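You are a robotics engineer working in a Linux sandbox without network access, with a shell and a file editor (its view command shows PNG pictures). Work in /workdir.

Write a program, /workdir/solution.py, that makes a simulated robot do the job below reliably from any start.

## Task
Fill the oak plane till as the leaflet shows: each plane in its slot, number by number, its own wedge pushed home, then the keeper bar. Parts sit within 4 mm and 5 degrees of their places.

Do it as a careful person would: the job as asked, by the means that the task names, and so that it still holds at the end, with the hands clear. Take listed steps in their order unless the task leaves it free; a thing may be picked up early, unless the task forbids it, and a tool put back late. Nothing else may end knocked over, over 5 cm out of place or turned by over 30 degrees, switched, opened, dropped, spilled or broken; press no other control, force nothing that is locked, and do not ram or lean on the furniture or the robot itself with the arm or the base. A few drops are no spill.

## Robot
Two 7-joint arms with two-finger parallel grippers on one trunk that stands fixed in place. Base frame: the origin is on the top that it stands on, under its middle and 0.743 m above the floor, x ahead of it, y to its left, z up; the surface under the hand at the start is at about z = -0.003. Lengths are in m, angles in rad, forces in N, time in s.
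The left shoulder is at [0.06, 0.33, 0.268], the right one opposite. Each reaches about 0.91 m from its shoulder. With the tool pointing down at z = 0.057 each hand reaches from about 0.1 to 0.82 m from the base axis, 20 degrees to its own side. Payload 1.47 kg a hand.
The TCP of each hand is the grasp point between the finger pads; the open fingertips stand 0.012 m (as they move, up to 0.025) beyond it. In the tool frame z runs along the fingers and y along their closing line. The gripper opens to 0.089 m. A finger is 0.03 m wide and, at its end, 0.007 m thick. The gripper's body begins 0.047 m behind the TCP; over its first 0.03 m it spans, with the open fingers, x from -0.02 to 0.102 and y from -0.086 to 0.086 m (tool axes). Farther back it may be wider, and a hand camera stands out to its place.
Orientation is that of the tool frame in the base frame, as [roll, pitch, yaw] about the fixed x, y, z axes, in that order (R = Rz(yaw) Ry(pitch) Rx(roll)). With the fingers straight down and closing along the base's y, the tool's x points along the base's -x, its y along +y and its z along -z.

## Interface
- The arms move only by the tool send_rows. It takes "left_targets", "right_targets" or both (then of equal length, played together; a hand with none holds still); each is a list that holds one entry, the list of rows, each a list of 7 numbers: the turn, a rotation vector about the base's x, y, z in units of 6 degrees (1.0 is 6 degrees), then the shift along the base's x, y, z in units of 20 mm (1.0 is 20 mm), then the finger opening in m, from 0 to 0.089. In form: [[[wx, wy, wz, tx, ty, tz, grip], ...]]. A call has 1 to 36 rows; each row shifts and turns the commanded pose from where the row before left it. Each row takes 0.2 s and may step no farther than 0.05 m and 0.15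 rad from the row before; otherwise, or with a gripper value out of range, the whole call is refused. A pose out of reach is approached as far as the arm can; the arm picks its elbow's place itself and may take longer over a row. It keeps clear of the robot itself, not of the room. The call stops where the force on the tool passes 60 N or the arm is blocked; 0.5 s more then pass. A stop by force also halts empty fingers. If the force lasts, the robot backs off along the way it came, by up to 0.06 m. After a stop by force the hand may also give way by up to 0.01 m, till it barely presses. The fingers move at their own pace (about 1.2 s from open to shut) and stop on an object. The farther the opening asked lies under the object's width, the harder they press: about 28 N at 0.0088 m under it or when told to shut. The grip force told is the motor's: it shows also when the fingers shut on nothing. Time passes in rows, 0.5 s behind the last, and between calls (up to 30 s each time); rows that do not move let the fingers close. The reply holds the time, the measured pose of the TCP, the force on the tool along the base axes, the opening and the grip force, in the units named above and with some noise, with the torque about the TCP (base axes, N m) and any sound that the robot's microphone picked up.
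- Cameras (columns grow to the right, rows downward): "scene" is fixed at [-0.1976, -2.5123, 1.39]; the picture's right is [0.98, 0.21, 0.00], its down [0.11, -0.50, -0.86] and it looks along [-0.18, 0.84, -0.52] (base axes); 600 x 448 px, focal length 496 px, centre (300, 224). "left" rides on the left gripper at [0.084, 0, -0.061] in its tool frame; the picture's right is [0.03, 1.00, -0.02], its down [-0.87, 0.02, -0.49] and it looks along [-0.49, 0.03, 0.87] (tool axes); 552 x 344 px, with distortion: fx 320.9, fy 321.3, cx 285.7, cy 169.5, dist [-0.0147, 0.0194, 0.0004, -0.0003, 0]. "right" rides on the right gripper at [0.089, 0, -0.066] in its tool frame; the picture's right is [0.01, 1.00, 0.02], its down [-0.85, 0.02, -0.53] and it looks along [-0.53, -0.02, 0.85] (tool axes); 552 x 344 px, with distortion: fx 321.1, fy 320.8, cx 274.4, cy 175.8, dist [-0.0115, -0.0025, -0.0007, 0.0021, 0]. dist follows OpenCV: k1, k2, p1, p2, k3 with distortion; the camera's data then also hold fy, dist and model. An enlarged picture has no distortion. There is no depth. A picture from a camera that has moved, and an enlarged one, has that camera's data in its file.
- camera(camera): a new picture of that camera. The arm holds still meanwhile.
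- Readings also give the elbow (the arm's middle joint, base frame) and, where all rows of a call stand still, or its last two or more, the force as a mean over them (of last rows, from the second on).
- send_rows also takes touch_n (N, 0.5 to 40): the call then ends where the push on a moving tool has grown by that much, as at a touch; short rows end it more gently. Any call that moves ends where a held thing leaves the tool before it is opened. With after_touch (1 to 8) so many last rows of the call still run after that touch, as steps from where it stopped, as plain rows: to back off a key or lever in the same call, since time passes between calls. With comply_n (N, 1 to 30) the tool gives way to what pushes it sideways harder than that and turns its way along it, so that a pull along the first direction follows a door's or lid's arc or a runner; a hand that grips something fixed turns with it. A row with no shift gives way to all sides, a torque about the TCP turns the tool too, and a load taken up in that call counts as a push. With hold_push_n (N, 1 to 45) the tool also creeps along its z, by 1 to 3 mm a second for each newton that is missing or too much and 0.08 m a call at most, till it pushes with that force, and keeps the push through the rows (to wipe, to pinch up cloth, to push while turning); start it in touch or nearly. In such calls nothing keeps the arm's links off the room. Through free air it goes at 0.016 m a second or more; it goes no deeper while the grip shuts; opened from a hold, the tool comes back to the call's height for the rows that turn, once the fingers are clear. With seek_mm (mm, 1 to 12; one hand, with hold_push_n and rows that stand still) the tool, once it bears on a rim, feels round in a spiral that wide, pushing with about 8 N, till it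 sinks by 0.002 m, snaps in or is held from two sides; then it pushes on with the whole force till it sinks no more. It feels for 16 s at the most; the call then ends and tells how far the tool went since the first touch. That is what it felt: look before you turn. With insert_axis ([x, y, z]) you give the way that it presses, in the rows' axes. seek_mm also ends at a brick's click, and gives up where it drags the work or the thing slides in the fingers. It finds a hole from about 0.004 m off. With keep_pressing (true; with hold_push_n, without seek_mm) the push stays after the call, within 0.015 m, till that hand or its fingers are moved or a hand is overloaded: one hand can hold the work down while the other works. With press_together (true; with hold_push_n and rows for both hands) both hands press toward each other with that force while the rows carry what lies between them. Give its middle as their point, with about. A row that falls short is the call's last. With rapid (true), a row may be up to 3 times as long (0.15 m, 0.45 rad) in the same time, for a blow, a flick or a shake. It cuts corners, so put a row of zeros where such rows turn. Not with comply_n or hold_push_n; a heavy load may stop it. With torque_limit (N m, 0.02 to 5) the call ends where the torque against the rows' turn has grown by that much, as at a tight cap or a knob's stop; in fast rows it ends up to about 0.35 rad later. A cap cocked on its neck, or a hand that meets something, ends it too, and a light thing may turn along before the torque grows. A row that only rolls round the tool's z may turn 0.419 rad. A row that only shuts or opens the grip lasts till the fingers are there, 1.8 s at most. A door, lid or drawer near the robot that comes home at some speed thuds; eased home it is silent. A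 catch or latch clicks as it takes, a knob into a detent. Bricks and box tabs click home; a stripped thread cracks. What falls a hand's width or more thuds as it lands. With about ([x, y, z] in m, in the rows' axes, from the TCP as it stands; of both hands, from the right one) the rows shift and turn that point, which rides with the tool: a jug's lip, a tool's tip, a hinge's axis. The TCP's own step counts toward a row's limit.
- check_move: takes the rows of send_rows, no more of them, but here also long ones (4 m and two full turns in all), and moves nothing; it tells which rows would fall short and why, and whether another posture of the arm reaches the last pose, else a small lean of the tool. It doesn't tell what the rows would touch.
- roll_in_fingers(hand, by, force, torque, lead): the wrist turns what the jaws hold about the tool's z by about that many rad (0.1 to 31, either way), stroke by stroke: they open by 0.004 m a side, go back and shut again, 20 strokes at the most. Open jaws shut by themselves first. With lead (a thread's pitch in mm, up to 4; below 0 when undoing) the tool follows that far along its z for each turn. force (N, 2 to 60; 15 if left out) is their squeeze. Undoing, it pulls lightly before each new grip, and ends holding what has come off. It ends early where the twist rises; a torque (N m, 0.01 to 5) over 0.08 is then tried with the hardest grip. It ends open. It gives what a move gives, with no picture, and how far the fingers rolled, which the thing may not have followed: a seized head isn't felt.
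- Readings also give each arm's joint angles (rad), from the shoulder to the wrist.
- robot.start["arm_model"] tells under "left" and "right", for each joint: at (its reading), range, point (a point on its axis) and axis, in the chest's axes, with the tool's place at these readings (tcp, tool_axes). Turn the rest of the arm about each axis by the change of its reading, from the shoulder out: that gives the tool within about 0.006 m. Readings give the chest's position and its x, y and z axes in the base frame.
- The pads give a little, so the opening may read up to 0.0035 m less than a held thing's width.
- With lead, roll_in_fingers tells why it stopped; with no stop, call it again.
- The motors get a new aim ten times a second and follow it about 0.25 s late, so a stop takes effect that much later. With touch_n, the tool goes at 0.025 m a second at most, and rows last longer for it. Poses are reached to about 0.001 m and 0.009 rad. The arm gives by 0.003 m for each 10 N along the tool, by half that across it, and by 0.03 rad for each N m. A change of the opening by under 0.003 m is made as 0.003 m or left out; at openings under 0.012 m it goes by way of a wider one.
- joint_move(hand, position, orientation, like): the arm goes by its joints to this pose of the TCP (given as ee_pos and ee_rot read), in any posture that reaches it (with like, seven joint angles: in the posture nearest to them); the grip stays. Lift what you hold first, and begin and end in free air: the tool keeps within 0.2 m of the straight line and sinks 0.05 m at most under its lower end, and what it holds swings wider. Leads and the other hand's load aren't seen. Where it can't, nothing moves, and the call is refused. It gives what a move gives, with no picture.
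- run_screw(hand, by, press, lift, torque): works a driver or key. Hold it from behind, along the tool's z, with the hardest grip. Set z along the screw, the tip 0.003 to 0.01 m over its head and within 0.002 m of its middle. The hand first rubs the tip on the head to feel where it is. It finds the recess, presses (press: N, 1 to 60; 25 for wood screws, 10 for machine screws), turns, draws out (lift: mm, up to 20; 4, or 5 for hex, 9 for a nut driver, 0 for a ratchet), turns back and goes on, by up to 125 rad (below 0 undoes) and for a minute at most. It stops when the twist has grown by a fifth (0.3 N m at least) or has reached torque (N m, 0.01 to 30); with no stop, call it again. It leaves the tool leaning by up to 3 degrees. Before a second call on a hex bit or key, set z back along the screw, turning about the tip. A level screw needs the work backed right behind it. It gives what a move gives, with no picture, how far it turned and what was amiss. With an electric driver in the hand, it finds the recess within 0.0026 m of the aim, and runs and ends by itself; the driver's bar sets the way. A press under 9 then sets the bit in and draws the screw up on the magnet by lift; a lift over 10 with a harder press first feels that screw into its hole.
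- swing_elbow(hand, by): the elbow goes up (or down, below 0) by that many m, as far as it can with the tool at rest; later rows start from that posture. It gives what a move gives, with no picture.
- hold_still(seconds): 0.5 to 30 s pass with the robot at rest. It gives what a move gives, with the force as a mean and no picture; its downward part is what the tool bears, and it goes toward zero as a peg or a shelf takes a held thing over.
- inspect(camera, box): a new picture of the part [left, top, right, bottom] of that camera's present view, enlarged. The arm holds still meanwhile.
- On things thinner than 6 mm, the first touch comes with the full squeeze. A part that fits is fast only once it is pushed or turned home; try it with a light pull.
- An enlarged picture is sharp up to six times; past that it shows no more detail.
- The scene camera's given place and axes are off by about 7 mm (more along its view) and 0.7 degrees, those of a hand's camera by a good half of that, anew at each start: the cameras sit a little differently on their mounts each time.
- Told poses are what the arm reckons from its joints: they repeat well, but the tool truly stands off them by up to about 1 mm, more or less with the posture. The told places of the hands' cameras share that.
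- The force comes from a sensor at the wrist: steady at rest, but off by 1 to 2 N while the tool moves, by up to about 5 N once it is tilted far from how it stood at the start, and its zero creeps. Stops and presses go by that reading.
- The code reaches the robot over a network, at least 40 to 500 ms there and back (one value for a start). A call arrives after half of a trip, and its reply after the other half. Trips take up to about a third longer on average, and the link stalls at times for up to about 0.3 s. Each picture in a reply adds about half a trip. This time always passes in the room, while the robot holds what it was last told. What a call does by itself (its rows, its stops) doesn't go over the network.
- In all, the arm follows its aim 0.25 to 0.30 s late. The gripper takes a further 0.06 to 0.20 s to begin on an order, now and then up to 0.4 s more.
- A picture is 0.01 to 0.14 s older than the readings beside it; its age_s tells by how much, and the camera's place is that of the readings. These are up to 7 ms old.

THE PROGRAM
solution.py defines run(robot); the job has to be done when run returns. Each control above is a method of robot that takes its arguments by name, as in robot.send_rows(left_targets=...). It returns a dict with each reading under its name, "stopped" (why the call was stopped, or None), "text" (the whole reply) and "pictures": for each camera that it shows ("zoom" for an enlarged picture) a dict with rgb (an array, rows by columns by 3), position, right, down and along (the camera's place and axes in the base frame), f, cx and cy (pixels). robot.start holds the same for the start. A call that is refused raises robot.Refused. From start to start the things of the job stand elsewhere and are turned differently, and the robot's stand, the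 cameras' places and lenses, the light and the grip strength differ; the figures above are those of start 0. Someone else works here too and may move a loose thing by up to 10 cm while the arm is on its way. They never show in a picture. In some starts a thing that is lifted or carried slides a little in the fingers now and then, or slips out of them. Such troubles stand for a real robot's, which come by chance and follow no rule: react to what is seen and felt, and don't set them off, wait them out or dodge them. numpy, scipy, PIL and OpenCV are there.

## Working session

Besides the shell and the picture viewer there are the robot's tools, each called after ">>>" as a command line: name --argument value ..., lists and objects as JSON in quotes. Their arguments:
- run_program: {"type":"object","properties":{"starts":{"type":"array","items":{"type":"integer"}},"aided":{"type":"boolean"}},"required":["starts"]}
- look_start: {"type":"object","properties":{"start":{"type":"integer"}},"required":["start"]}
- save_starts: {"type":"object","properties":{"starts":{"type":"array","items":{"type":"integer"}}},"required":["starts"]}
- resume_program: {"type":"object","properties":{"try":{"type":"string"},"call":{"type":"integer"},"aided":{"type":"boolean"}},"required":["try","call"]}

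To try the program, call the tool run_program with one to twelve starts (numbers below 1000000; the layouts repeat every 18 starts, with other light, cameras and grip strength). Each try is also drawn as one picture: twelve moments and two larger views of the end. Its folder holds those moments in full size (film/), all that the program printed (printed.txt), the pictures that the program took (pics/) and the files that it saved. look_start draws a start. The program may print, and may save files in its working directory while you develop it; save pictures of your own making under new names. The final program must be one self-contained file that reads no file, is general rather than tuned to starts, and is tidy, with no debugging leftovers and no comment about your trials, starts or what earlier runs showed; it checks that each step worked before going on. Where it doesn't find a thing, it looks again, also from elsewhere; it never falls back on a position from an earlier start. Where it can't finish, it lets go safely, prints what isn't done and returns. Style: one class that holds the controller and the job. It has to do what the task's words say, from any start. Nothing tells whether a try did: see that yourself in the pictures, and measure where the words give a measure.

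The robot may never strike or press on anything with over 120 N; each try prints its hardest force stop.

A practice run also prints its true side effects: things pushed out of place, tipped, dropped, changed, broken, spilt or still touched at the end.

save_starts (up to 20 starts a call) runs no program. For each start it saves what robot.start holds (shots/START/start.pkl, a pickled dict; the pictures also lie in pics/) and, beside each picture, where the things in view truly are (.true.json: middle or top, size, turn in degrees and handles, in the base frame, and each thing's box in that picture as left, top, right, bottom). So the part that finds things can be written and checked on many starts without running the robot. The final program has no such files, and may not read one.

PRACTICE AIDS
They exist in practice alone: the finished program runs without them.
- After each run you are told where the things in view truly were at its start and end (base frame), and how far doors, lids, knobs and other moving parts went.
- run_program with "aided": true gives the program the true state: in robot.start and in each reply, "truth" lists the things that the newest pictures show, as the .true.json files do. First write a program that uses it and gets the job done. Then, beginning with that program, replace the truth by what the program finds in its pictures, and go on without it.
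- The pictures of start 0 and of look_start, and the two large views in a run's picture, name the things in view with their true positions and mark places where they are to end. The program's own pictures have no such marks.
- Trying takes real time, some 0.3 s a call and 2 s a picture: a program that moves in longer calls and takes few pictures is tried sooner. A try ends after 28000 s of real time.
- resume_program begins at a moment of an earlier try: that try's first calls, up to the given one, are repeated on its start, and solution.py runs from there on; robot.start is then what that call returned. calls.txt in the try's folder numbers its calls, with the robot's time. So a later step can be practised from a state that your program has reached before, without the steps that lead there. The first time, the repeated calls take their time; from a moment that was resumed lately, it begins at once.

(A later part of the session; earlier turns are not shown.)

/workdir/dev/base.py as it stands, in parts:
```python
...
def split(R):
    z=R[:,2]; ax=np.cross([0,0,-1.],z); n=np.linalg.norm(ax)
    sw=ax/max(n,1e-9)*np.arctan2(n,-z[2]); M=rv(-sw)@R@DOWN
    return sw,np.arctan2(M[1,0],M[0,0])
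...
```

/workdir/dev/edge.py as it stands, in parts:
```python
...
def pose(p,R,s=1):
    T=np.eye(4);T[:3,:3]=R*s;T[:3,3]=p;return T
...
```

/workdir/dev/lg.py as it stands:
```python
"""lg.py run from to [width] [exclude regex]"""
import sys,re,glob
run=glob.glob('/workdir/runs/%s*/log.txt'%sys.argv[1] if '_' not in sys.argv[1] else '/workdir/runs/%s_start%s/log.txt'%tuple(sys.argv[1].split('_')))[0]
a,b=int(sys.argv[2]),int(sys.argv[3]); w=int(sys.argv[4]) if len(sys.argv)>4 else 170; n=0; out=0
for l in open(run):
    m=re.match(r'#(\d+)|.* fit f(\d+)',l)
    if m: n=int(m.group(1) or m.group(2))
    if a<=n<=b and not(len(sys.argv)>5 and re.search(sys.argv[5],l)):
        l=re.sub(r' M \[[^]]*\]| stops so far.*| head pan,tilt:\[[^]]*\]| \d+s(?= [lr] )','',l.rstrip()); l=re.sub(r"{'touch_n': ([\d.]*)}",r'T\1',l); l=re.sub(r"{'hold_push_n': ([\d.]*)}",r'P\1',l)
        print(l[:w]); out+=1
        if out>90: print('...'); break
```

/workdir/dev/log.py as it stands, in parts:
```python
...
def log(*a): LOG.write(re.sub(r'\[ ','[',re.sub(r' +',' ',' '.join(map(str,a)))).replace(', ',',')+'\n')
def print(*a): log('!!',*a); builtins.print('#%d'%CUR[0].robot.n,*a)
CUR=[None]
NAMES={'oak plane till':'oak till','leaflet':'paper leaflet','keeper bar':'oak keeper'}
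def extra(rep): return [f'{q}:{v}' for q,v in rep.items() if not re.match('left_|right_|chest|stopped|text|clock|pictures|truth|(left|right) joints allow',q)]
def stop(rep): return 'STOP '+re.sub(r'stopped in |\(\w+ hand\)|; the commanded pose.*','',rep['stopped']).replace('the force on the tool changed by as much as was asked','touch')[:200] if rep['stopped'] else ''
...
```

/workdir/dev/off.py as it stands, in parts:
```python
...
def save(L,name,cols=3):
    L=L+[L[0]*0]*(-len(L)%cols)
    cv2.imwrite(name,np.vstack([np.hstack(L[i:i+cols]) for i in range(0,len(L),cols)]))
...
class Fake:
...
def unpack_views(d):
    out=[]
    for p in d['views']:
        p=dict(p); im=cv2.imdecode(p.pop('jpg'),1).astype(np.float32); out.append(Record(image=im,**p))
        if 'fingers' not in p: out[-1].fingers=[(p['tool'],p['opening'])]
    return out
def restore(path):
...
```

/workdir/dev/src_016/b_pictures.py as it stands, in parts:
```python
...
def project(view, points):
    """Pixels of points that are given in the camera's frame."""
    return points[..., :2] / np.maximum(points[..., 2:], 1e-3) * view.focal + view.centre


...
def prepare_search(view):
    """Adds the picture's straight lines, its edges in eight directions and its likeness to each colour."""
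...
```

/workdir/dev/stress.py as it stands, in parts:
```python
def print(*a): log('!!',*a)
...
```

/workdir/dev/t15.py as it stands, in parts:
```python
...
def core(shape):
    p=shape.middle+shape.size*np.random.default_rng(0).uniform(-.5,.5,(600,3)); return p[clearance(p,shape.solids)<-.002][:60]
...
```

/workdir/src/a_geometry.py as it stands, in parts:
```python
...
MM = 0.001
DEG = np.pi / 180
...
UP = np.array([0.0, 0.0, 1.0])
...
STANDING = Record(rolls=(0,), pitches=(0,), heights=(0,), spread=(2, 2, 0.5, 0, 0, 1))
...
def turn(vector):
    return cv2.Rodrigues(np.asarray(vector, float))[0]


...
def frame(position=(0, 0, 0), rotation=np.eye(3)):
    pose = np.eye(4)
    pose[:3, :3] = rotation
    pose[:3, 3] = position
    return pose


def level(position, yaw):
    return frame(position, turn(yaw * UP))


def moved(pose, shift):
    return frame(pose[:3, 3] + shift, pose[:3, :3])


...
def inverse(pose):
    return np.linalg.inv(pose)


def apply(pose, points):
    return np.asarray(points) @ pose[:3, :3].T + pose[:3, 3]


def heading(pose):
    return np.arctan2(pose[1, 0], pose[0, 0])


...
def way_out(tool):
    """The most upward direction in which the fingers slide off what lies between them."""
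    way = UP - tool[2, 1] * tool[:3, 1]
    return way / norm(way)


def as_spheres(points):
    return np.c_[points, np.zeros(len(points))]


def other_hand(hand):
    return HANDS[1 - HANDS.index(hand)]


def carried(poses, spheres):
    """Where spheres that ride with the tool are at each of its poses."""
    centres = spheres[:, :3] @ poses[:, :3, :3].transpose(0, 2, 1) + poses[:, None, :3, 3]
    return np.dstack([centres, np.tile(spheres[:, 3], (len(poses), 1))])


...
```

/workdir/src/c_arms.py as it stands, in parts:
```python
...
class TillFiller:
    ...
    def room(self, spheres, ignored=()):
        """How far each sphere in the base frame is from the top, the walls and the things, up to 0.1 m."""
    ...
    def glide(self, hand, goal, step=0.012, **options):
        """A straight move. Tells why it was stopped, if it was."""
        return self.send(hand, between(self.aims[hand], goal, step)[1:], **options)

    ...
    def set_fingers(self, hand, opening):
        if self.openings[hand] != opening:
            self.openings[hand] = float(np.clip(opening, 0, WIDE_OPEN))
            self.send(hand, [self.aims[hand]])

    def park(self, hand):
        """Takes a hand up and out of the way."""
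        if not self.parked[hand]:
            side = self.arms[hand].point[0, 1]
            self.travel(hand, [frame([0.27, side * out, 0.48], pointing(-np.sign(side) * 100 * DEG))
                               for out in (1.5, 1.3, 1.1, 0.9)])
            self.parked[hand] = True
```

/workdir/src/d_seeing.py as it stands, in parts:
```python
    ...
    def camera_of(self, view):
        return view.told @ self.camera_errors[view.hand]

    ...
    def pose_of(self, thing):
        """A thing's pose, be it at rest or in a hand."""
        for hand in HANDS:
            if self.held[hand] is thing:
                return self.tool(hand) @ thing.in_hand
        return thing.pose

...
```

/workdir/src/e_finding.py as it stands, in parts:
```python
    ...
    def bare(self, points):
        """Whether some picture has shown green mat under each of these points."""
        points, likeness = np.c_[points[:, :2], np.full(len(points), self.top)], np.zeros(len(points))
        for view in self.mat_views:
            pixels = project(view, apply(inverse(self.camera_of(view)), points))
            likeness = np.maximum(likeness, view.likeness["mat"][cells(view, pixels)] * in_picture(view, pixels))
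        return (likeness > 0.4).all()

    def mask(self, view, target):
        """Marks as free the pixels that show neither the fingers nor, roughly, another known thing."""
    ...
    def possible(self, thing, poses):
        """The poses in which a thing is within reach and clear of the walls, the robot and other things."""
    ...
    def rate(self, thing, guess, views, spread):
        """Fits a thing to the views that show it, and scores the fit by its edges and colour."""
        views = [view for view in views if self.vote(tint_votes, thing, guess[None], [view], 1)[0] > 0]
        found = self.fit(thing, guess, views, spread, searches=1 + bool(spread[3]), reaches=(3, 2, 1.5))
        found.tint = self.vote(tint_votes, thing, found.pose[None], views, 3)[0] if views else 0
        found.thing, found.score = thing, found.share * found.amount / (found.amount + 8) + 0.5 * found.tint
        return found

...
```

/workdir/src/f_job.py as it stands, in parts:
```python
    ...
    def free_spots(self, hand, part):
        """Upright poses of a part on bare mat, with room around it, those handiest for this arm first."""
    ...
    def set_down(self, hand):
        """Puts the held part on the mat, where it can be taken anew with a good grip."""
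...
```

```bash
cd /workdir; python3 dev/lg.py 038_4 262 274 220 'TRUE|MOVED|close_on'; python3 dev/lg.py 038_4 291 375 170 'swing|park|aim_cam|check_neigh|find |set_fingers<pick|TRUE|pick<fetch' | head -60; cat dev/ed.py; cat dev/resume.py
```

```text
#262 r set_fingers<hand_over 1 [270.5 -494.8 479.6] [180. 0. -80.] F [0.9,-0.2,-0.1] g 52.9 0
#263 l go<hand_over 10 [299.7 411.5 124.5] [-135.2 0. -179.9] F [-1.4,0.8,-3.2] g 65.5 28
#264 r swing swing_to<go [352.7 317.4 299.7] dq 0.08 F [0.8,-0.3,-0.4] g 52.9
#265 r go<hand_over 5 [353.1 316.8 196.4] [131.1 -20.8 -157.8] F [0.9,-0.4,0.1] g 52.9 0
 fit f0267_brown_plane in_hand share 0.71 of 57 change [-2.2 -0.2 0. -0. 0.2 -0.2] ERR [-2.5 -0.2 -0.7] -0.1
#271 l set_fingers<let_go 1 [299.6 411.1 124.5] [-134.9 0. -179.9] F [-1.5,0.7,-0.2] g 72.5 0
#272 l let_go<hand_over 6 [299.7 454. 167. ] [-134.9 0. -179.9] F [-1.4,0.5,-0.2] g 72.5 0
#273 l swing swing_to<go [270. 495. 480.1] dq 0.00 F [-0.4,0.0,0.0] g 72.5
!! Trouble: there is no place to set the brown plane down.
!! Trouble: there is no place to set the brown plane down.
!! Trouble: there is no place to set the brown plane down.
!! Trouble: there is no place to set the brown plane down.
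!! Trouble: there is no place to set the brown plane down.
!! Trouble: there is no place to set the brown plane down.
!! Trouble: there is no place to set the brown plane down.
#274 r lower_and_let_go<_run_code 25 T6 [349.9 374.8 96.9] [132. -20.6 -158.1] F [1.3,0.8,-0.4] g 38.9 27 STOP row 5 : touch
#291 l let_go<empty_hands 5 [281.3 -144.3 159.2] [150. -39.3 -138.7] F [0.2,0.2,1.7] g 8.1 0
== black wedge 1 #291
#297 joint_move REFUSED it found no way there; nothing moved
 fallen 78s [205.1 -96.8 8.4 73.7 1.1 -166.4] true [0.206,-0.097,0.01] 14.0 61 [0.001,0.019]
 grip right (55,15,13,0,-90) open 14 cost 6.6
 fit f0306_black_wedge pick share 0.77 of 31 change [0.6 0.4 -0.7 -0. 0.3 0.1] ERR [1.5 0.4 -1.4] -0.0
#307 r close_on<pick 8 [207.3 -120. 70.4] [-163.3 13.4 18.2] F [1.1,-0.3,-0.4] g 28.1 0
#308 r close_on<pick 4 T6 [205.5 -110.2 38.9] [-163.3 13.4 18.3] F [1.0,0.0,-0.1] g 28.1 0 STOP row 4 : touch
 MOVED black wedge [0.207,-0.095,0.01] 13.0 61 [0.001,0.018] by [1. 2. 0.]
 MOVED orange wedge [0.199,-0.015,0.012] 13.0 0 [0.001,0.023] by [2. 2. 0.]
 MOVED cream wedge [0.238,-0.179,0.012] 13.0 0 [0.001,0.023] by [1. 2. 0.]
 MOVED brown wedge [0.209,-0.056,0.012] 13.0 0 [0.001,0.023] by [2. 2. 0.]
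 MOVED wedge rest [0.216,-0.097,0.0] -77.0 0 [-0.007,0.007] by [1. 2. 0.]
#309 r close_on<pick 3 [205.8 -121.1 70.1] [-163.3 13.4 18.2] F [1.0,-0.4,-0.8] g 28.1 0
!! Trouble: the fingers didn't get round the black wedge.
== black wedge 2 #309
 fallen 80s [205.9 -94.6 9. 64.5 -0.9 -166.9] true [0.207,-0.095,0.01] 13.0 61 [0.001,0.019]
 grip right (55,15,13,3,-90) open 14 cost 7.5
 fit f0322_black_wedge pick share 0.79 of 59 change [-0.4 -0.2 0.8 0. 0.4 0.2] ERR [0.6 -1.4 -0.8] 0.5
#323 r close_on<pick 9 [210.6 -126.7 66.8] [153.7 -14.5 -160.2] F [0.8,-0.4,-0.5] g 27.4 0
#324 r close_on<pick 4 T6 [207.7 -109.9 36. ] [153.6 -14.2 -160. ] F [0.6,0.6,1.1] g 27.8 0 STOP row 4 : touch
 MOVED black wedge [0.207,-0.081,0.01] 9.0 61 [0.001,0.018] by [0. 14. 0.]
 MOVED orange wedge [0.204,-0.001,0.012] 9.0 0 [0.001,0.023] by [5. 14. 0.]
 MOVED cream wedge [0.232,-0.168,0.012] 9.0 0 [0.001,0.023] by [-6. 11. 0.]
 MOVED brown wedge [0.211,-0.043,0.012] 9.0 0 [0.001,0.023] by [2. 13. 0.]
 MOVED wedge rest [0.216,-0.084,0.0] -81.0 0 [-0.007,0.007] by [0. 13. 0.]
#325 r close_on<pick 3 [210.9 -127.5 67.2] [153.6 -14.5 -159.7] F [1.3,-0.5,-0.6] g 27.4 0
 MOVED black wedge [0.207,-0.081,0.01] 9.0 62 [0.001,0.019] by [0. 0. 0.]
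!! Trouble: the fingers didn't get round the black wedge.
== black wedge 3 #327
 fallen 68s [205.8 -81.5 9.5 63.7 -0.5 -170.6] true [0.207,-0.081,0.01] 9.0 62 [0.001,0.019]
 grip right (55,-30,13,0,-90) open 10 cost 9.2
 fit f0340_black_wedge pick share 0.87 of 65 change [-0.7 0.2 -0.1 0. 0.1 0. ] ERR [0.5 0.5 -0.3] 0.5
#341 r close_on<pick 8 [195.7 -91.4 73.8] [179.9 -29.4 9.6] F [0.7,-0.5,-0.4] g 24.1 0
#342 r close_on<pick 4 T6 [196.2 -91.1 35.9] [-180. -29.4 9.6] F [0.7,-0.2,0.0] g 24.1 0 STOP row 4 : touch
 MOVED black wedge [0.207,-0.081,0.01] 9.0 61 [0.001,0.018] by [0. 0. 0.]
#343 r set_fingers<close_on 1 [196.2 -91. 36. ] [-180. -29.4 9.6] F [0.6,0.0,0.3] g 11.5 28
 MOVED black wedge [0.207,-0.083,0.01] 9.0 67 [0.002,0.018] by [0. -2. 0.]
 MOVED orange wedge [0.204,-0.003,0.012] 10.0 0 [0.001,0.023] by [0. -2. 0.]
 MOVED cream wedge [0.233,-0.169,0.012] 10.0 0 [0.001,0.023] by [1. -2. 0.]
 MOVED wedge rest [0.217,-0.086,0.0] -80.0 0 [-0.006,0.007] by [1. -2. 0.]
#344 r raise_from_rest<pick 6 [196.3 -91.5 55.9] [-180. -29.4 9.6] F [0.7,-0.2,-0.7] g 11.5 28
#346 l set_fingers<hand_over 1 [270.6 495.1 479.5] [-179.9 0.1 80. ] F [-0.6,-0.2,0.4] g 21.8 0
#347 r go<hand_over 4 [196.4 -92.1 126.9] [179.9 -29.4 9.6] F [0.5,-0.2,-0.3] g 11.5 28
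#348 r go<hand_over 28 [323.6 -86.6 132. ] [-130.9 -20.7 122.5] F [0.8,-0.3,-0.5] g 11.5 28
#349 r go<hand_over 27 [303. -124.7 132.3] [-131. -20.5 12.9] F [1.0,-0.2,-0.8] g 11.5 28
#350 r go<hand_over 3 [303. -123.4 156.8] [-131. -20.5 13. ] F [0.7,-0.3,-0.6] g 11.5 28
#351 r go<hand_over 27 [323. 13.8 158.1] [-130.7 -20.9 122.8] F [0.9,-0.6,-0.8] g 11.5 28
#352 r go<hand_over 3 [323.2 12.8 131.2] [-131.1 -20.7 123. ] F [0.8,-0.2,-1.0] g 11.5 28
#353 r go<hand_over 3 [323. 13.3 156.1] [-131.1 -20.7 123. ] F [0.8,-0.3,-0.8] g 11.5 28
#354 r go<hand_over 19 [298.7 1.2 155.7] [-180. 0.1 -137.7] F [0.8,-0.4,-0.7] g 11.5 28
#355 r go<hand_over 19 [276.3 -11.2 156.8] [-131. -20.6 -57. ] F [0.8,-0.2,-0.5] g 11.5 28
#356 r go<hand_over 3 [276.5 -12.3 131.2] [-131. -20.5 -57.1] F [0.6,-0.3,-0.7] g 11.5 28
#358 l go<hand_over 5 [379.7 35.5 187.1] [-134.6 -7.1 138. ] F [-0.9,0.3,1.8] g 21.8 0
 fit f0360_black_wedge in_hand share 0.75 of 76 change [-0.4 -1.8 0.2 -0. -0. -0.5] ERR [0.4 -1.9 -4.6] 0.6
#361 l close_on<hand_over 7 [364.7 12. 158.2] [-134.6 -7.1 137.5] F [-0.7,0.5,1.7] g 21.8 0
#362 l close_on<hand_over 4 T6 [347.7 -11.9 130.6] [-134.6 -7.2 137.4] F [-0.7,0.3,1.7] g 21.8 0
#363 l set_fingers<close_on 1 [347.7 -12.1 130.7] [-134.5 -7.1 137.6] F [-0.8,-2.0,3.5] g 8.9 28
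#364 l set_fingers<close_on 1 [347.7 -11.5 130.1] [-134.5 -7.1 137.6] F [-0.7,0.6,1.7] g 21.5 0
#365 l close_on<hand_over 4 [364.8 12.1 157.9] [-134.6 -7. 137.3] F [-0.5,0.3,1.7] g 21.5 0
def sub(p,*pairs):
    p='/workdir/'+p; s=open(p).read()
    for a,b in zip(pairs[::2],pairs[1::2]):
        assert s.count(a)==1,(p,a[:70],s.count(a)); s=s.replace(a,b)
    open(p,'w').write(s)
def cut(p,a,b,new):
    p='/workdir/'+p; s=open(p).read(); assert s.count(a)==1,(a,s.count(a)); i=s.index(a); j=s.index(b,i) if b else len(s); open(p,'w').write(s[:i]+new+s[j:])
A,B,C,D,E,F=('src/%s.py'%n for n in('a_geometry','b_pictures','c_arms','d_seeing','e_finding','f_job'))
def resumed(robot):
    import glob
    cfg=open('/workdir/dev/resume.txt').read().split(); folder='/workdir/runs/'+cfg[0]; n=int(cfg[1])
    first=folder+'/start.pkl'
    if not glob.glob(first): first='/workdir/shots/%s/start.pkl'%folder.split('start')[1]
    now=robot.start; spy=Record(start=pickle.load(open(first,'rb')),Refused=robot.Refused); f=Logged(spy); f.robot.r=robot; f.robot.n=n
    S=pickle.load(open(folder+'/s%04d.pkl'%n,'rb'))['state']
    f.camera_errors=dict(S['errors']); f.set_scale(S['scale']); f.top=S['top']; f.walls=S['walls']; f.readings=S['readings']; f.openings=S['openings']; f.aims=S['aims']; f.robot.truth=S['truth']
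    for t in f.things: t.pose=S['poses'].get(t.name); t.done=S['done'].get(t.name); t.near=S['near'].get(t.name); t.tight=S.get('tight',{}).get(t.name,False); t.tried=S.get('tried',{}).get(t.name,[])
    for p in (sorted(glob.glob(folder+'/o00*.pkl')) or sorted(glob.glob('/workdir/runs/*_start%s/o00*.pkl'%folder.split('start')[1]))[-1:])[:1]:
        for v in pickle.load(open(p,'rb'))['views'][:7]:
            v=dict(v); f.mat_views.append(prepare_search(Record(image=cv2.imdecode(v.pop('jpg'),1).astype(np.float32),**v)))
    return f,cfg
def run(robot):
    f,cfg=resumed(robot)
    try:
        for k in range(int(cfg[2])):
            if not f.missing() or not f.persist(f.install_next): break
    except Exception: log(traceback.format_exc()); raise
    builtins.print('missing',[p.name for p in f.missing()][:1],'calls',f.robot.n)
```

```bash
cd /workdir/dev; cat >> off.py <<'E'
def load(p,mats=True):
    f,views,d,by=restore(p); f.robot=Fake(f); f.robot.rep=dict(f.readings); S=d['state']; f.aims=S['aims']; f.openings=S['openings']; folder=os.path.dirname(p); n=int(os.path.basename(p)[1:5])
    for t in f.things: t.near=S['near'].get(t.name)
    if mats:
        first=unpack_views(pickle.load(open(sorted(glob.glob(folder+'/o00*.pkl'))[0],'rb')))[:7]; later={}
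        for q in sorted(glob.glob(folder+'/v0*.pkl')):
            if int(os.path.basename(q)[1:5])<=n:
                for v in unpack_views(pickle.load(open(q,'rb'))):
                    if v.n>first[-1].n: later[v.n]=v
        f.mat_views=[prepare_search(v) for v in first+list(later.values())[-13:]]
    return f,views,d,by
E
cat > t29.py <<'E'
from off import *
for p,name,giver,pos,rot,w in (('../runs/038_start4/f0267_brown_plane.pkl','brown plane','left',[350.1,373.6,139.7],[131.2,-20.7,-157.9],.039),):
    f,views,d,by=load(p); part=by[name]; taker=other_hand(giver); P=f.pose_of(part)
    T=frame(np.array(pos)*MM,Rotation.from_euler('xyz',rot,degrees=True).as_matrix()); f.glide(taker,T); f.robot.width=w; f.set_fingers(taker,0)
    part.in_hand=inverse(T)@P; f.held={taker:part,giver:None}; f.openings[giver]=.08
    f.glide(giver,moved(f.aims[giver],.06*way_out(f.aims[giver]))); f.park(giver)
    for x in np.arange(.7,.1,-.02): print(''.join('#' if f.room(np.array([[x,y,f.top+.01,0]]))[0]<=0 else '.' if f.bare(np.array([[x,y,0]])) else '?' for y in np.arange(.8,-.7,-.0125)))
    S=list(f.free_spots(taker,part)); print(len(S)); print([(*np.round(s[:2,3],2),round(heading(s)/DEG)) for s in S][:40])
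    try: t=time.time(); f.set_down(taker); print('set down',time.time()-t)
    except Exception as e: print(e)
E
python3 t29.py | sed 's/np.float64//g'
```

```text
###......................................??????????????????????...............................##########################
###............................#################################......................................????????????????##
###............................#################################?.....................................??????????????????
###............................#################################?.....................................??????????????????
###............................#################################?....................................???????????????????
##.............................##################################....................................???????????????????
##.............................##################################...................?................???????????????????
##.............................##################################...................##?..............???????????????????
##.............................##################################....................##?.............???????????????????
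##.............................##################################.....................###............???????????????????
##.............................####.....................................................##...........???????????????????
#........................................................................................##?.........???????????????????
#.......................................####???...........................................##?........???????????????????
#.......................................#####################.........#####????............###......????????????????????
#.......................................#####################................................##.....????????????????????
#......................................######################.................................##?...????????????????????
#......................................######################..................................###..????????????????????
..............................?........######################...................................##?.????????????????????
..............................??.......######################.......................................????????????????????
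..............................?........#####################?............?..........................????????????????????
.............................??........#####################..................?....................?????????????????????
.............................?.........#####################...........???????#?...................?????????????????????
............................??........######################.....?????????????#?...................?????????????????????
...........................??...........??##################...?????#??????#??#?.................???????????????????????
...........................??........................???????....?#??#??????#???#?................???????????????????????
................................................................?#???#??????#??#?..................?????????????????????
.................................................................?#??#??????#?????.................?????????????????????
.................................................................?#??##????????...............?...??????????????????????
..................................................................??????......................?..???????????????????????
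.................................??????????...........................................??????????..??????????????????????
394
[((0.3), (-0.28), 30), ((0.3), (-0.28), -150), ((0.34), (0.48), -60), ((0.34), (0.48), 120), ((0.42), (0.48), -90), ((0.42), (0.48), 90), ((0.26), (0.48), -30), ((0.26), (0.48), 150), ((0.18), (0.48), 0), ((0.18), (0.48), -180), ((0.38), (0.52), 0), ((0.38), (0.52), -30), ((0.38), (0.52), 150), ((0.38), (0.52), -180), ((0.34), (0.52), -30), ((0.34), (0.52), 150), ((0.42), (0.52), 0), ((0.42), (0.52), 30), ((0.42), (0.52), -90), ((0.42), (0.52), 90), ((0.42), (0.52), -150), ((0.42), (0.52), -180), ((0.3), (0.52), 0), ((0.3), (0.52), -180), ((0.46), (0.52), 0), ((0.46), (0.52), 30), ((0.46), (0.52), 60), ((0.46), (0.52), -120), ((0.46), (0.52), -150), ((0.46), (0.52), -180), ((0.26), (0.52), 0), ((0.26), (0.52), 30), ((0.26), (0.52), -150), ((0.26), (0.52), -180), ((0.5), (0.52), 0), ((0.5), (0.52), 30), ((0.5), (0.52), -150), ((0.5), (0.52), -180), ((0.22), (0.52), 60), ((0.22), (0.52), -120)]
there is no place to set the brown plane down
```

```bash
cd /workdir; python3 - <<'E'
import glob,re
seen=set()
for p in sorted(glob.glob('runs/*/log.txt')):
    L=open(p).read().split('\n')
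    for i,l in enumerate(L):
        if l.startswith('!!') and 'slipped out' in l:
            prev=[x for x in L[max(0,i-8):i] if x.startswith('#')][-1:]; name=re.search(r'the (\w+ \w+) slipped',l).group(1)
            nxt=[x for x in L[i:i+80] if x.startswith(' fallen')][:1]
            m=prev and re.match(r'#(\d+) \d+s (\w) (\S+ \S*).*?(\[[^]]*\])',prev[0])
            print(p.split('/')[1].replace('start',''),name,m and m.group(1,3,4),nxt and nxt[0].split('true')[1])
E
```

```text
014_7 brown plane ('155', 'swing set_down<empty_hands', '[580.2 400.7 92.9]') []
014_7 brown plane ('333', 'set_down<empty_hands 5', '[620.1 400.5 190.6]') []
016_1 cream plane ('89', 'go<put_in 5', '[253.7 484.7 100.4]') []
016_3 orange plane ('73', 'pick<fetch 4', '[340.9 226.7 123.6]') []
016_3 brown plane ('146', 'pick<fetch 4', '[419.6 339.9 109.9]') []
016_3 brown plane ('162', 'go<put_in 5', '[414.9 328. 211.1]') []
017_5 red wedge ('343', 'go<set_down 16', '[321.2 56.8 286.1]') []
017_7 oak keeper ('296', 'pick<fetch 4', '[305.9 -372.1 57.8]') []
018_11 cream plane ('95', 'go<put_in 5', '[238.3 523.2 217.8]') []
018_17 orange plane ('74', 'go<put_in 5', '[253.9 496.1 212.9]') []
018_17 red plane ('167', 'pick<fetch 4', '[331.5 180.6 113. ]') []
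018_17 cream wedge ('364', 'pick<fetch 4', '[407.8 -361.1 70.3]') []
018_17 cream wedge ('400', 'pick<fetch 4', '[486.2 -438.8 60. ]') []
027_13 brown wedge ('361', 'swing swing_to<go', '[538.7 292.8 135.6]')  [0.519,0.253,0.014] 172.0 0 [0.002,0.027]
030_12 orange wedge ('210', 'raise_from_rest<pick 6', '[285.7 -61.6 60. ]')  [0.339,-0.057,0.017] 179.0 27 [0.004,0.029]
038_1 red plane ('232', 'go<fetch 5', '[347.7 576.5 184.7]')  [0.354,0.675,0.009] -4.0 90 [-0.008,0.026]
038_11 black plane ('57', 'pick<fetch 4', '[396.4 246.1 107.4]')  [0.363,0.245,0.031] 1.0 0 [-0.005,0.067]
038_11 brown wedge ('764', 'go<fetch 19', '[374.2 -121.9 214.3]')  [0.468,-0.163,0.002] 110.0 90 [-0.005,0.01]
038_11 oak keeper ('860', 'pick<fetch 4', '[404.6 -476.9 93.6]')  [0.329,-0.446,0.002] -30.0 0 [-0.005,0.01]
038_3 cream plane ('181', 'pick<fetch 4', '[270.9 266.5 72.5]')  [0.307,0.263,0.016] 174.0 90 [-0.001,0.032]
038_3 red plane ('261', 'pick<fetch 4', '[319.2 524.1 110.4]')  [0.318,0.524,0.036] 6.0 0 [-0.001,0.072]
038_7 orange plane ('152', 'pick<fetch 4', '[421. 613.1 52.7]')  [0.464,0.63,0.002] -159.0 90 [-0.01,0.014]
038_7 cream plane ('259', 'pick<fetch 4', '[540.5 -358.6 97.9]')  [0.54,-0.358,0.023] -90.0 0 [-0.01,0.056]
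038_7 brown plane ('341', 'pick<fetch 4', '[412.1 421.4 96.5]')  [0.42,0.42,0.023] 179.0 0 [-0.01,0.056]
```

```bash
cd /workdir/dev; cat > t30.py <<'E'
from off import *
f,views,d,by=load('../runs/038_start1/v0251_fallen_red_plane.pkl',False); p=by['red plane']; views=[prepare_search(v) for v in views]; p.pose=None
for v in views: f.mask(v,p)
for yaw in (-4,176):
  for roll in (90,-90):
    T=level([.354,.675,.009],yaw*DEG)@frame(rotation=turn([roll*DEG,0,0]))@frame(-p.shape.middle)
    r=f.rate(p,T,views,STANDING.spread); print(yaw,roll,r.share,r.score,len(f.possible(p,r.pose[None])),f.room(carried(r.pose[None],as_spheres(p.shape.core[:8])),[p])*1e3,(apply(r.pose,p.shape.points)@f.walls[0][:3]-f.walls[0][3]).min())
print(p.shape.core[:8]*1e3, f.walls)
f,views,d,by=load('../runs/038_start1/v0381_fallen_black_wedge.pkl',False); p=by['black wedge']; views=[prepare_search(v) for v in views]; p.pose=None
for v in views: f.mask(v,p)
T=level([.331,-.067,.003],-5*DEG)@frame(-p.shape.middle)
r=f.rate(p,T,views,STANDING.spread); print(r.share,r.amount,r.score,len(f.possible(p,r.pose[None])),f.room(carried(r.pose[None],as_spheres(p.shape.core[:8])),[p])*1e3,f.top)
E
python3 t30.py; grep -h calibrated ../runs/0{16,18,30,38}*/log.txt | sed 's/.*scale/scale/; s/top.*walls//' | tr '\n' ';'; grep -n -A32 'def poses_on_lines' ../src/b_pictures.py;  grep -n -A22 'def make_shape' ../src/a_geometry.py
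```

```text
-4 90 0.6516246483634927 1.0323280112889255 0 [[  9.73 -19.58 -13.46  14.08  25.47  -0.35   5.78 -23.53]] -0.021563923995172485
-4 -90 0.7523360787006458 1.115392120100896 0 [[  3.15  24.08  12.68 -10.35 -16.23  12.77   6.02  22.78]] -0.02165197679471076
176 90 0.8314370192250382 1.1781920562535222 0 [[  2.66  13.55  24.94  -9.68 -16.58  12.7    6.53  14.85]] -0.021591903980568206
176 -90 0.6278509179376272 1.0015467963097269 0 [[  9.07 -19.91 -13.14  22.62  12.28  -0.53   6.25 -22.73]] -0.021693425942389433
[[ 57.74   5.7   35.59]
 [ 25.04  -5.26   6.44]
 [-40.37   6.13  12.87]
 [-73.08  -4.83  48.46]
 [ 42.4    6.56  54.89]
 [  9.7   -4.4   25.74]
 [-55.71   7.    32.18]
 [-88.42  -3.97   3.02]] [array([-0.07, -1.  , -0.  , -0.71]), array([-1.  ,  0.05, -0.  , -0.74])]
0.7517828083233709 107.43047113690943 0.9552574114682603 1 [[ 5.21  7.12  9.1  10.32  6.19  6.23  8.15  7.04]] -0.007461953602592198
scale 0.9778  [604,404];scale 0.9520  [614,406];scale 0.9297  [618,403];scale 1.0745  [624,416];scale 1.0599  [611,402];scale 1.0357  [614,407];scale 1.0751  [615,403];scale 0.9694  [614,409];scale 1.0580  [621,396];scale 1.0570  [618,405];scale 1.0374  [614,397];scale 1.0612  [609,402];scale 1.0352  [615,407];scale 0.9682  [611,405];scale 1.0576  [619,407];scale 1.0806  [619,414];scale 0.9858  [621,398];scale 0.9778  [604,404];scale 0.9521  [613,403];scale 1.0600  [608,402];scale 1.0759  [621,416];scale 0.9698  [620,397];scale 0.9683  [614,398];202:def poses_on_lines(view, camera, shape, rest, step):
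203-    """Poses, resting like rest, in which a long edge of the shape lies on a line of the picture."""
204-    rays, eye, places = rays_of_lines(view, camera), camera[:3, 3], [np.zeros((0, 3))]
205-    lengths = norm(shape.lines[:, 1] - shape.lines[:, 0])
206-    for line in shape.lines[lengths > 0.8 * lengths.max()]:
207-        ends, normals = apply(rest, line[:2]), line[2:] @ rest[:3, :3].T
208-        length = norm((ends[1] - ends[0])[:2])
209-        for pair in (rays, rays[:, ::-1]):
210-            hits = eye[:2] + pair[..., :2] * ((ends[:, 2] - eye[2]) / pair[..., 2])[..., None]
211-            hits = hits @ [1, 1j]
212-            seen = abs(hits[:, 1] - hits[:, 0])
213-            way = (hits[:, 1] - hits[:, 0]) / seen
214-            spin = way * length / ((ends[1] - ends[0]) @ [1, 1j, 0])
215-            toward = (eye @ [1, 1j, 0] - hits.mean(1)) / spin
216-            toward = np.c_[toward.real, toward.imag, np.full(len(toward), eye[2] - ends[0, 2])]
217-            keep = (seen > 0.3 * length) & (seen < 1.7 * length) & (toward @ normals.T > 0).any(1)
218-            slides = np.arange(-0.4 * length, 0.4 * length, step)
219-            origin = (hits.mean(1) - spin * (ends.mean(0) @ [1, 1j, 0]))[:, None] + way[:, None] * slides
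220-            keep = keep[:, None] & (abs(slides) < abs(length - seen)[:, None] / 2 + 2 * step)
221-            places.append(np.c_[origin[keep].real, origin[keep].imag, np.angle(spin)[keep.nonzero()[0]]])
222-    places = np.vstack(places)
223-    places = places[np.unique(np.rint(places / (step / 2, step / 2, 0.02)) @ [1e7, 1e3, 1], return_index=True)[1]]
224-    poses = np.tile(np.eye(4), (len(places), 1, 1))
225-    poses[:, 0, 0] = poses[:, 1, 1] = np.cos(places[:, 2])
226-    poses[:, 1, 0], poses[:, 0, 1] = np.sin(places[:, 2]), -np.sin(places[:, 2])
227-    poses[:, :2, 3] = places[:, :2]
228-    return poses @ rest
229-
230-
231-def pixels_at(view, poses, points):
232-    """The pixels of a shape's points for each of many poses in the camera's frame."""
233-    poses, points = poses.astype(np.float32), points.astype(np.float32)
234-    return project(view, points @ poses[:, :3, :3].transpose(0, 2, 1) + poses[:, None, :3, 3])
234:def make_shape(prisms, markings=(), scale=1.0, step=10):
235-    """Joins prisms into a shape in metres: long lines, short edges, convex solids and points inside."""
236-    lines = np.concatenate([edges for edges, _ in prisms] + list(markings))
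237-    pieces = []
238-    for a, b, first, second in lines:
239-        cuts = np.linspace(a, b, int(np.ceil(norm(b - a) / step)) + 1)
240-        pieces += [[p, q, first, second] for p, q in zip(cuts, cuts[1:])]
241-    edges = np.array(pieces)
242-    for _, planes in prisms:
243-        for out, back in ((2, 3), (3, 2)):
244-            beside = edges[:, :2].mean(1) + 0.3 * edges[:, out] - 0.05 * edges[:, back]
245-            edges = edges[(beside @ planes[:, :3].T > planes[:, 3]).any(1)]
246-    edges[:, :2] *= scale * MM
247-    lines[:, :2] *= scale * MM
248-    points = edges[:, :2].mean(1)
249-    low, high = lines[:, 0].min(0), lines[:, 0].max(0)
250-    solids = [planes * [1, 1, 1, scale * MM] for _, planes in prisms]
251-    inside = low + (high - low) * (np.arange(1, 200)[:, None] * [0.8192, 0.6710, 0.5497] % 1)
252-    return Record(edges=edges, lines=lines, points=points, middle=(low + high) / 2, size=high - low,
253-                  solids=solids, core=inside[clearance(inside, solids) < -1.5 * MM][:24])
254-
255-
256-def till_shape(scale):
```

```bash
cd /workdir/dev; cat > t30.py <<'E'
from off import *
f,views,d,by=load('../runs/038_start1/v0251_fallen_red_plane.pkl',False); L=[]
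w=f.walls[0]; n=w[:3]; t=np.cross(UP,n)
for v in views:
    im=cv2.resize((255*(v.image[...,::-1]/255.)**.75).astype(np.uint8),None,fx=1.6,fy=1.6)
    for off,col in((0,(255,255,0)),(-.02,(0,255,255))):
        P=n*(w[3]+off)+np.linspace(0,.8,60)[:,None]*t+f.top*UP; q=apply(inverse(f.camera_of(v)),P); q=q[q[:,2]>.05]
        for p in project(v,q): cv2.circle(im,tuple((p*1.6).astype(int)),1,col,-1)
    L.append(im[::-1,::-1][100:,140:740]); print(f.camera_of(v)[:3,3])
save(L,'/tmp/a.png',3)
E
python3 t30.py
```

```text
[0.35 0.48 0.25]
[0.36 0.58 0.31]
[0.52 0.52 0.3 ]
```

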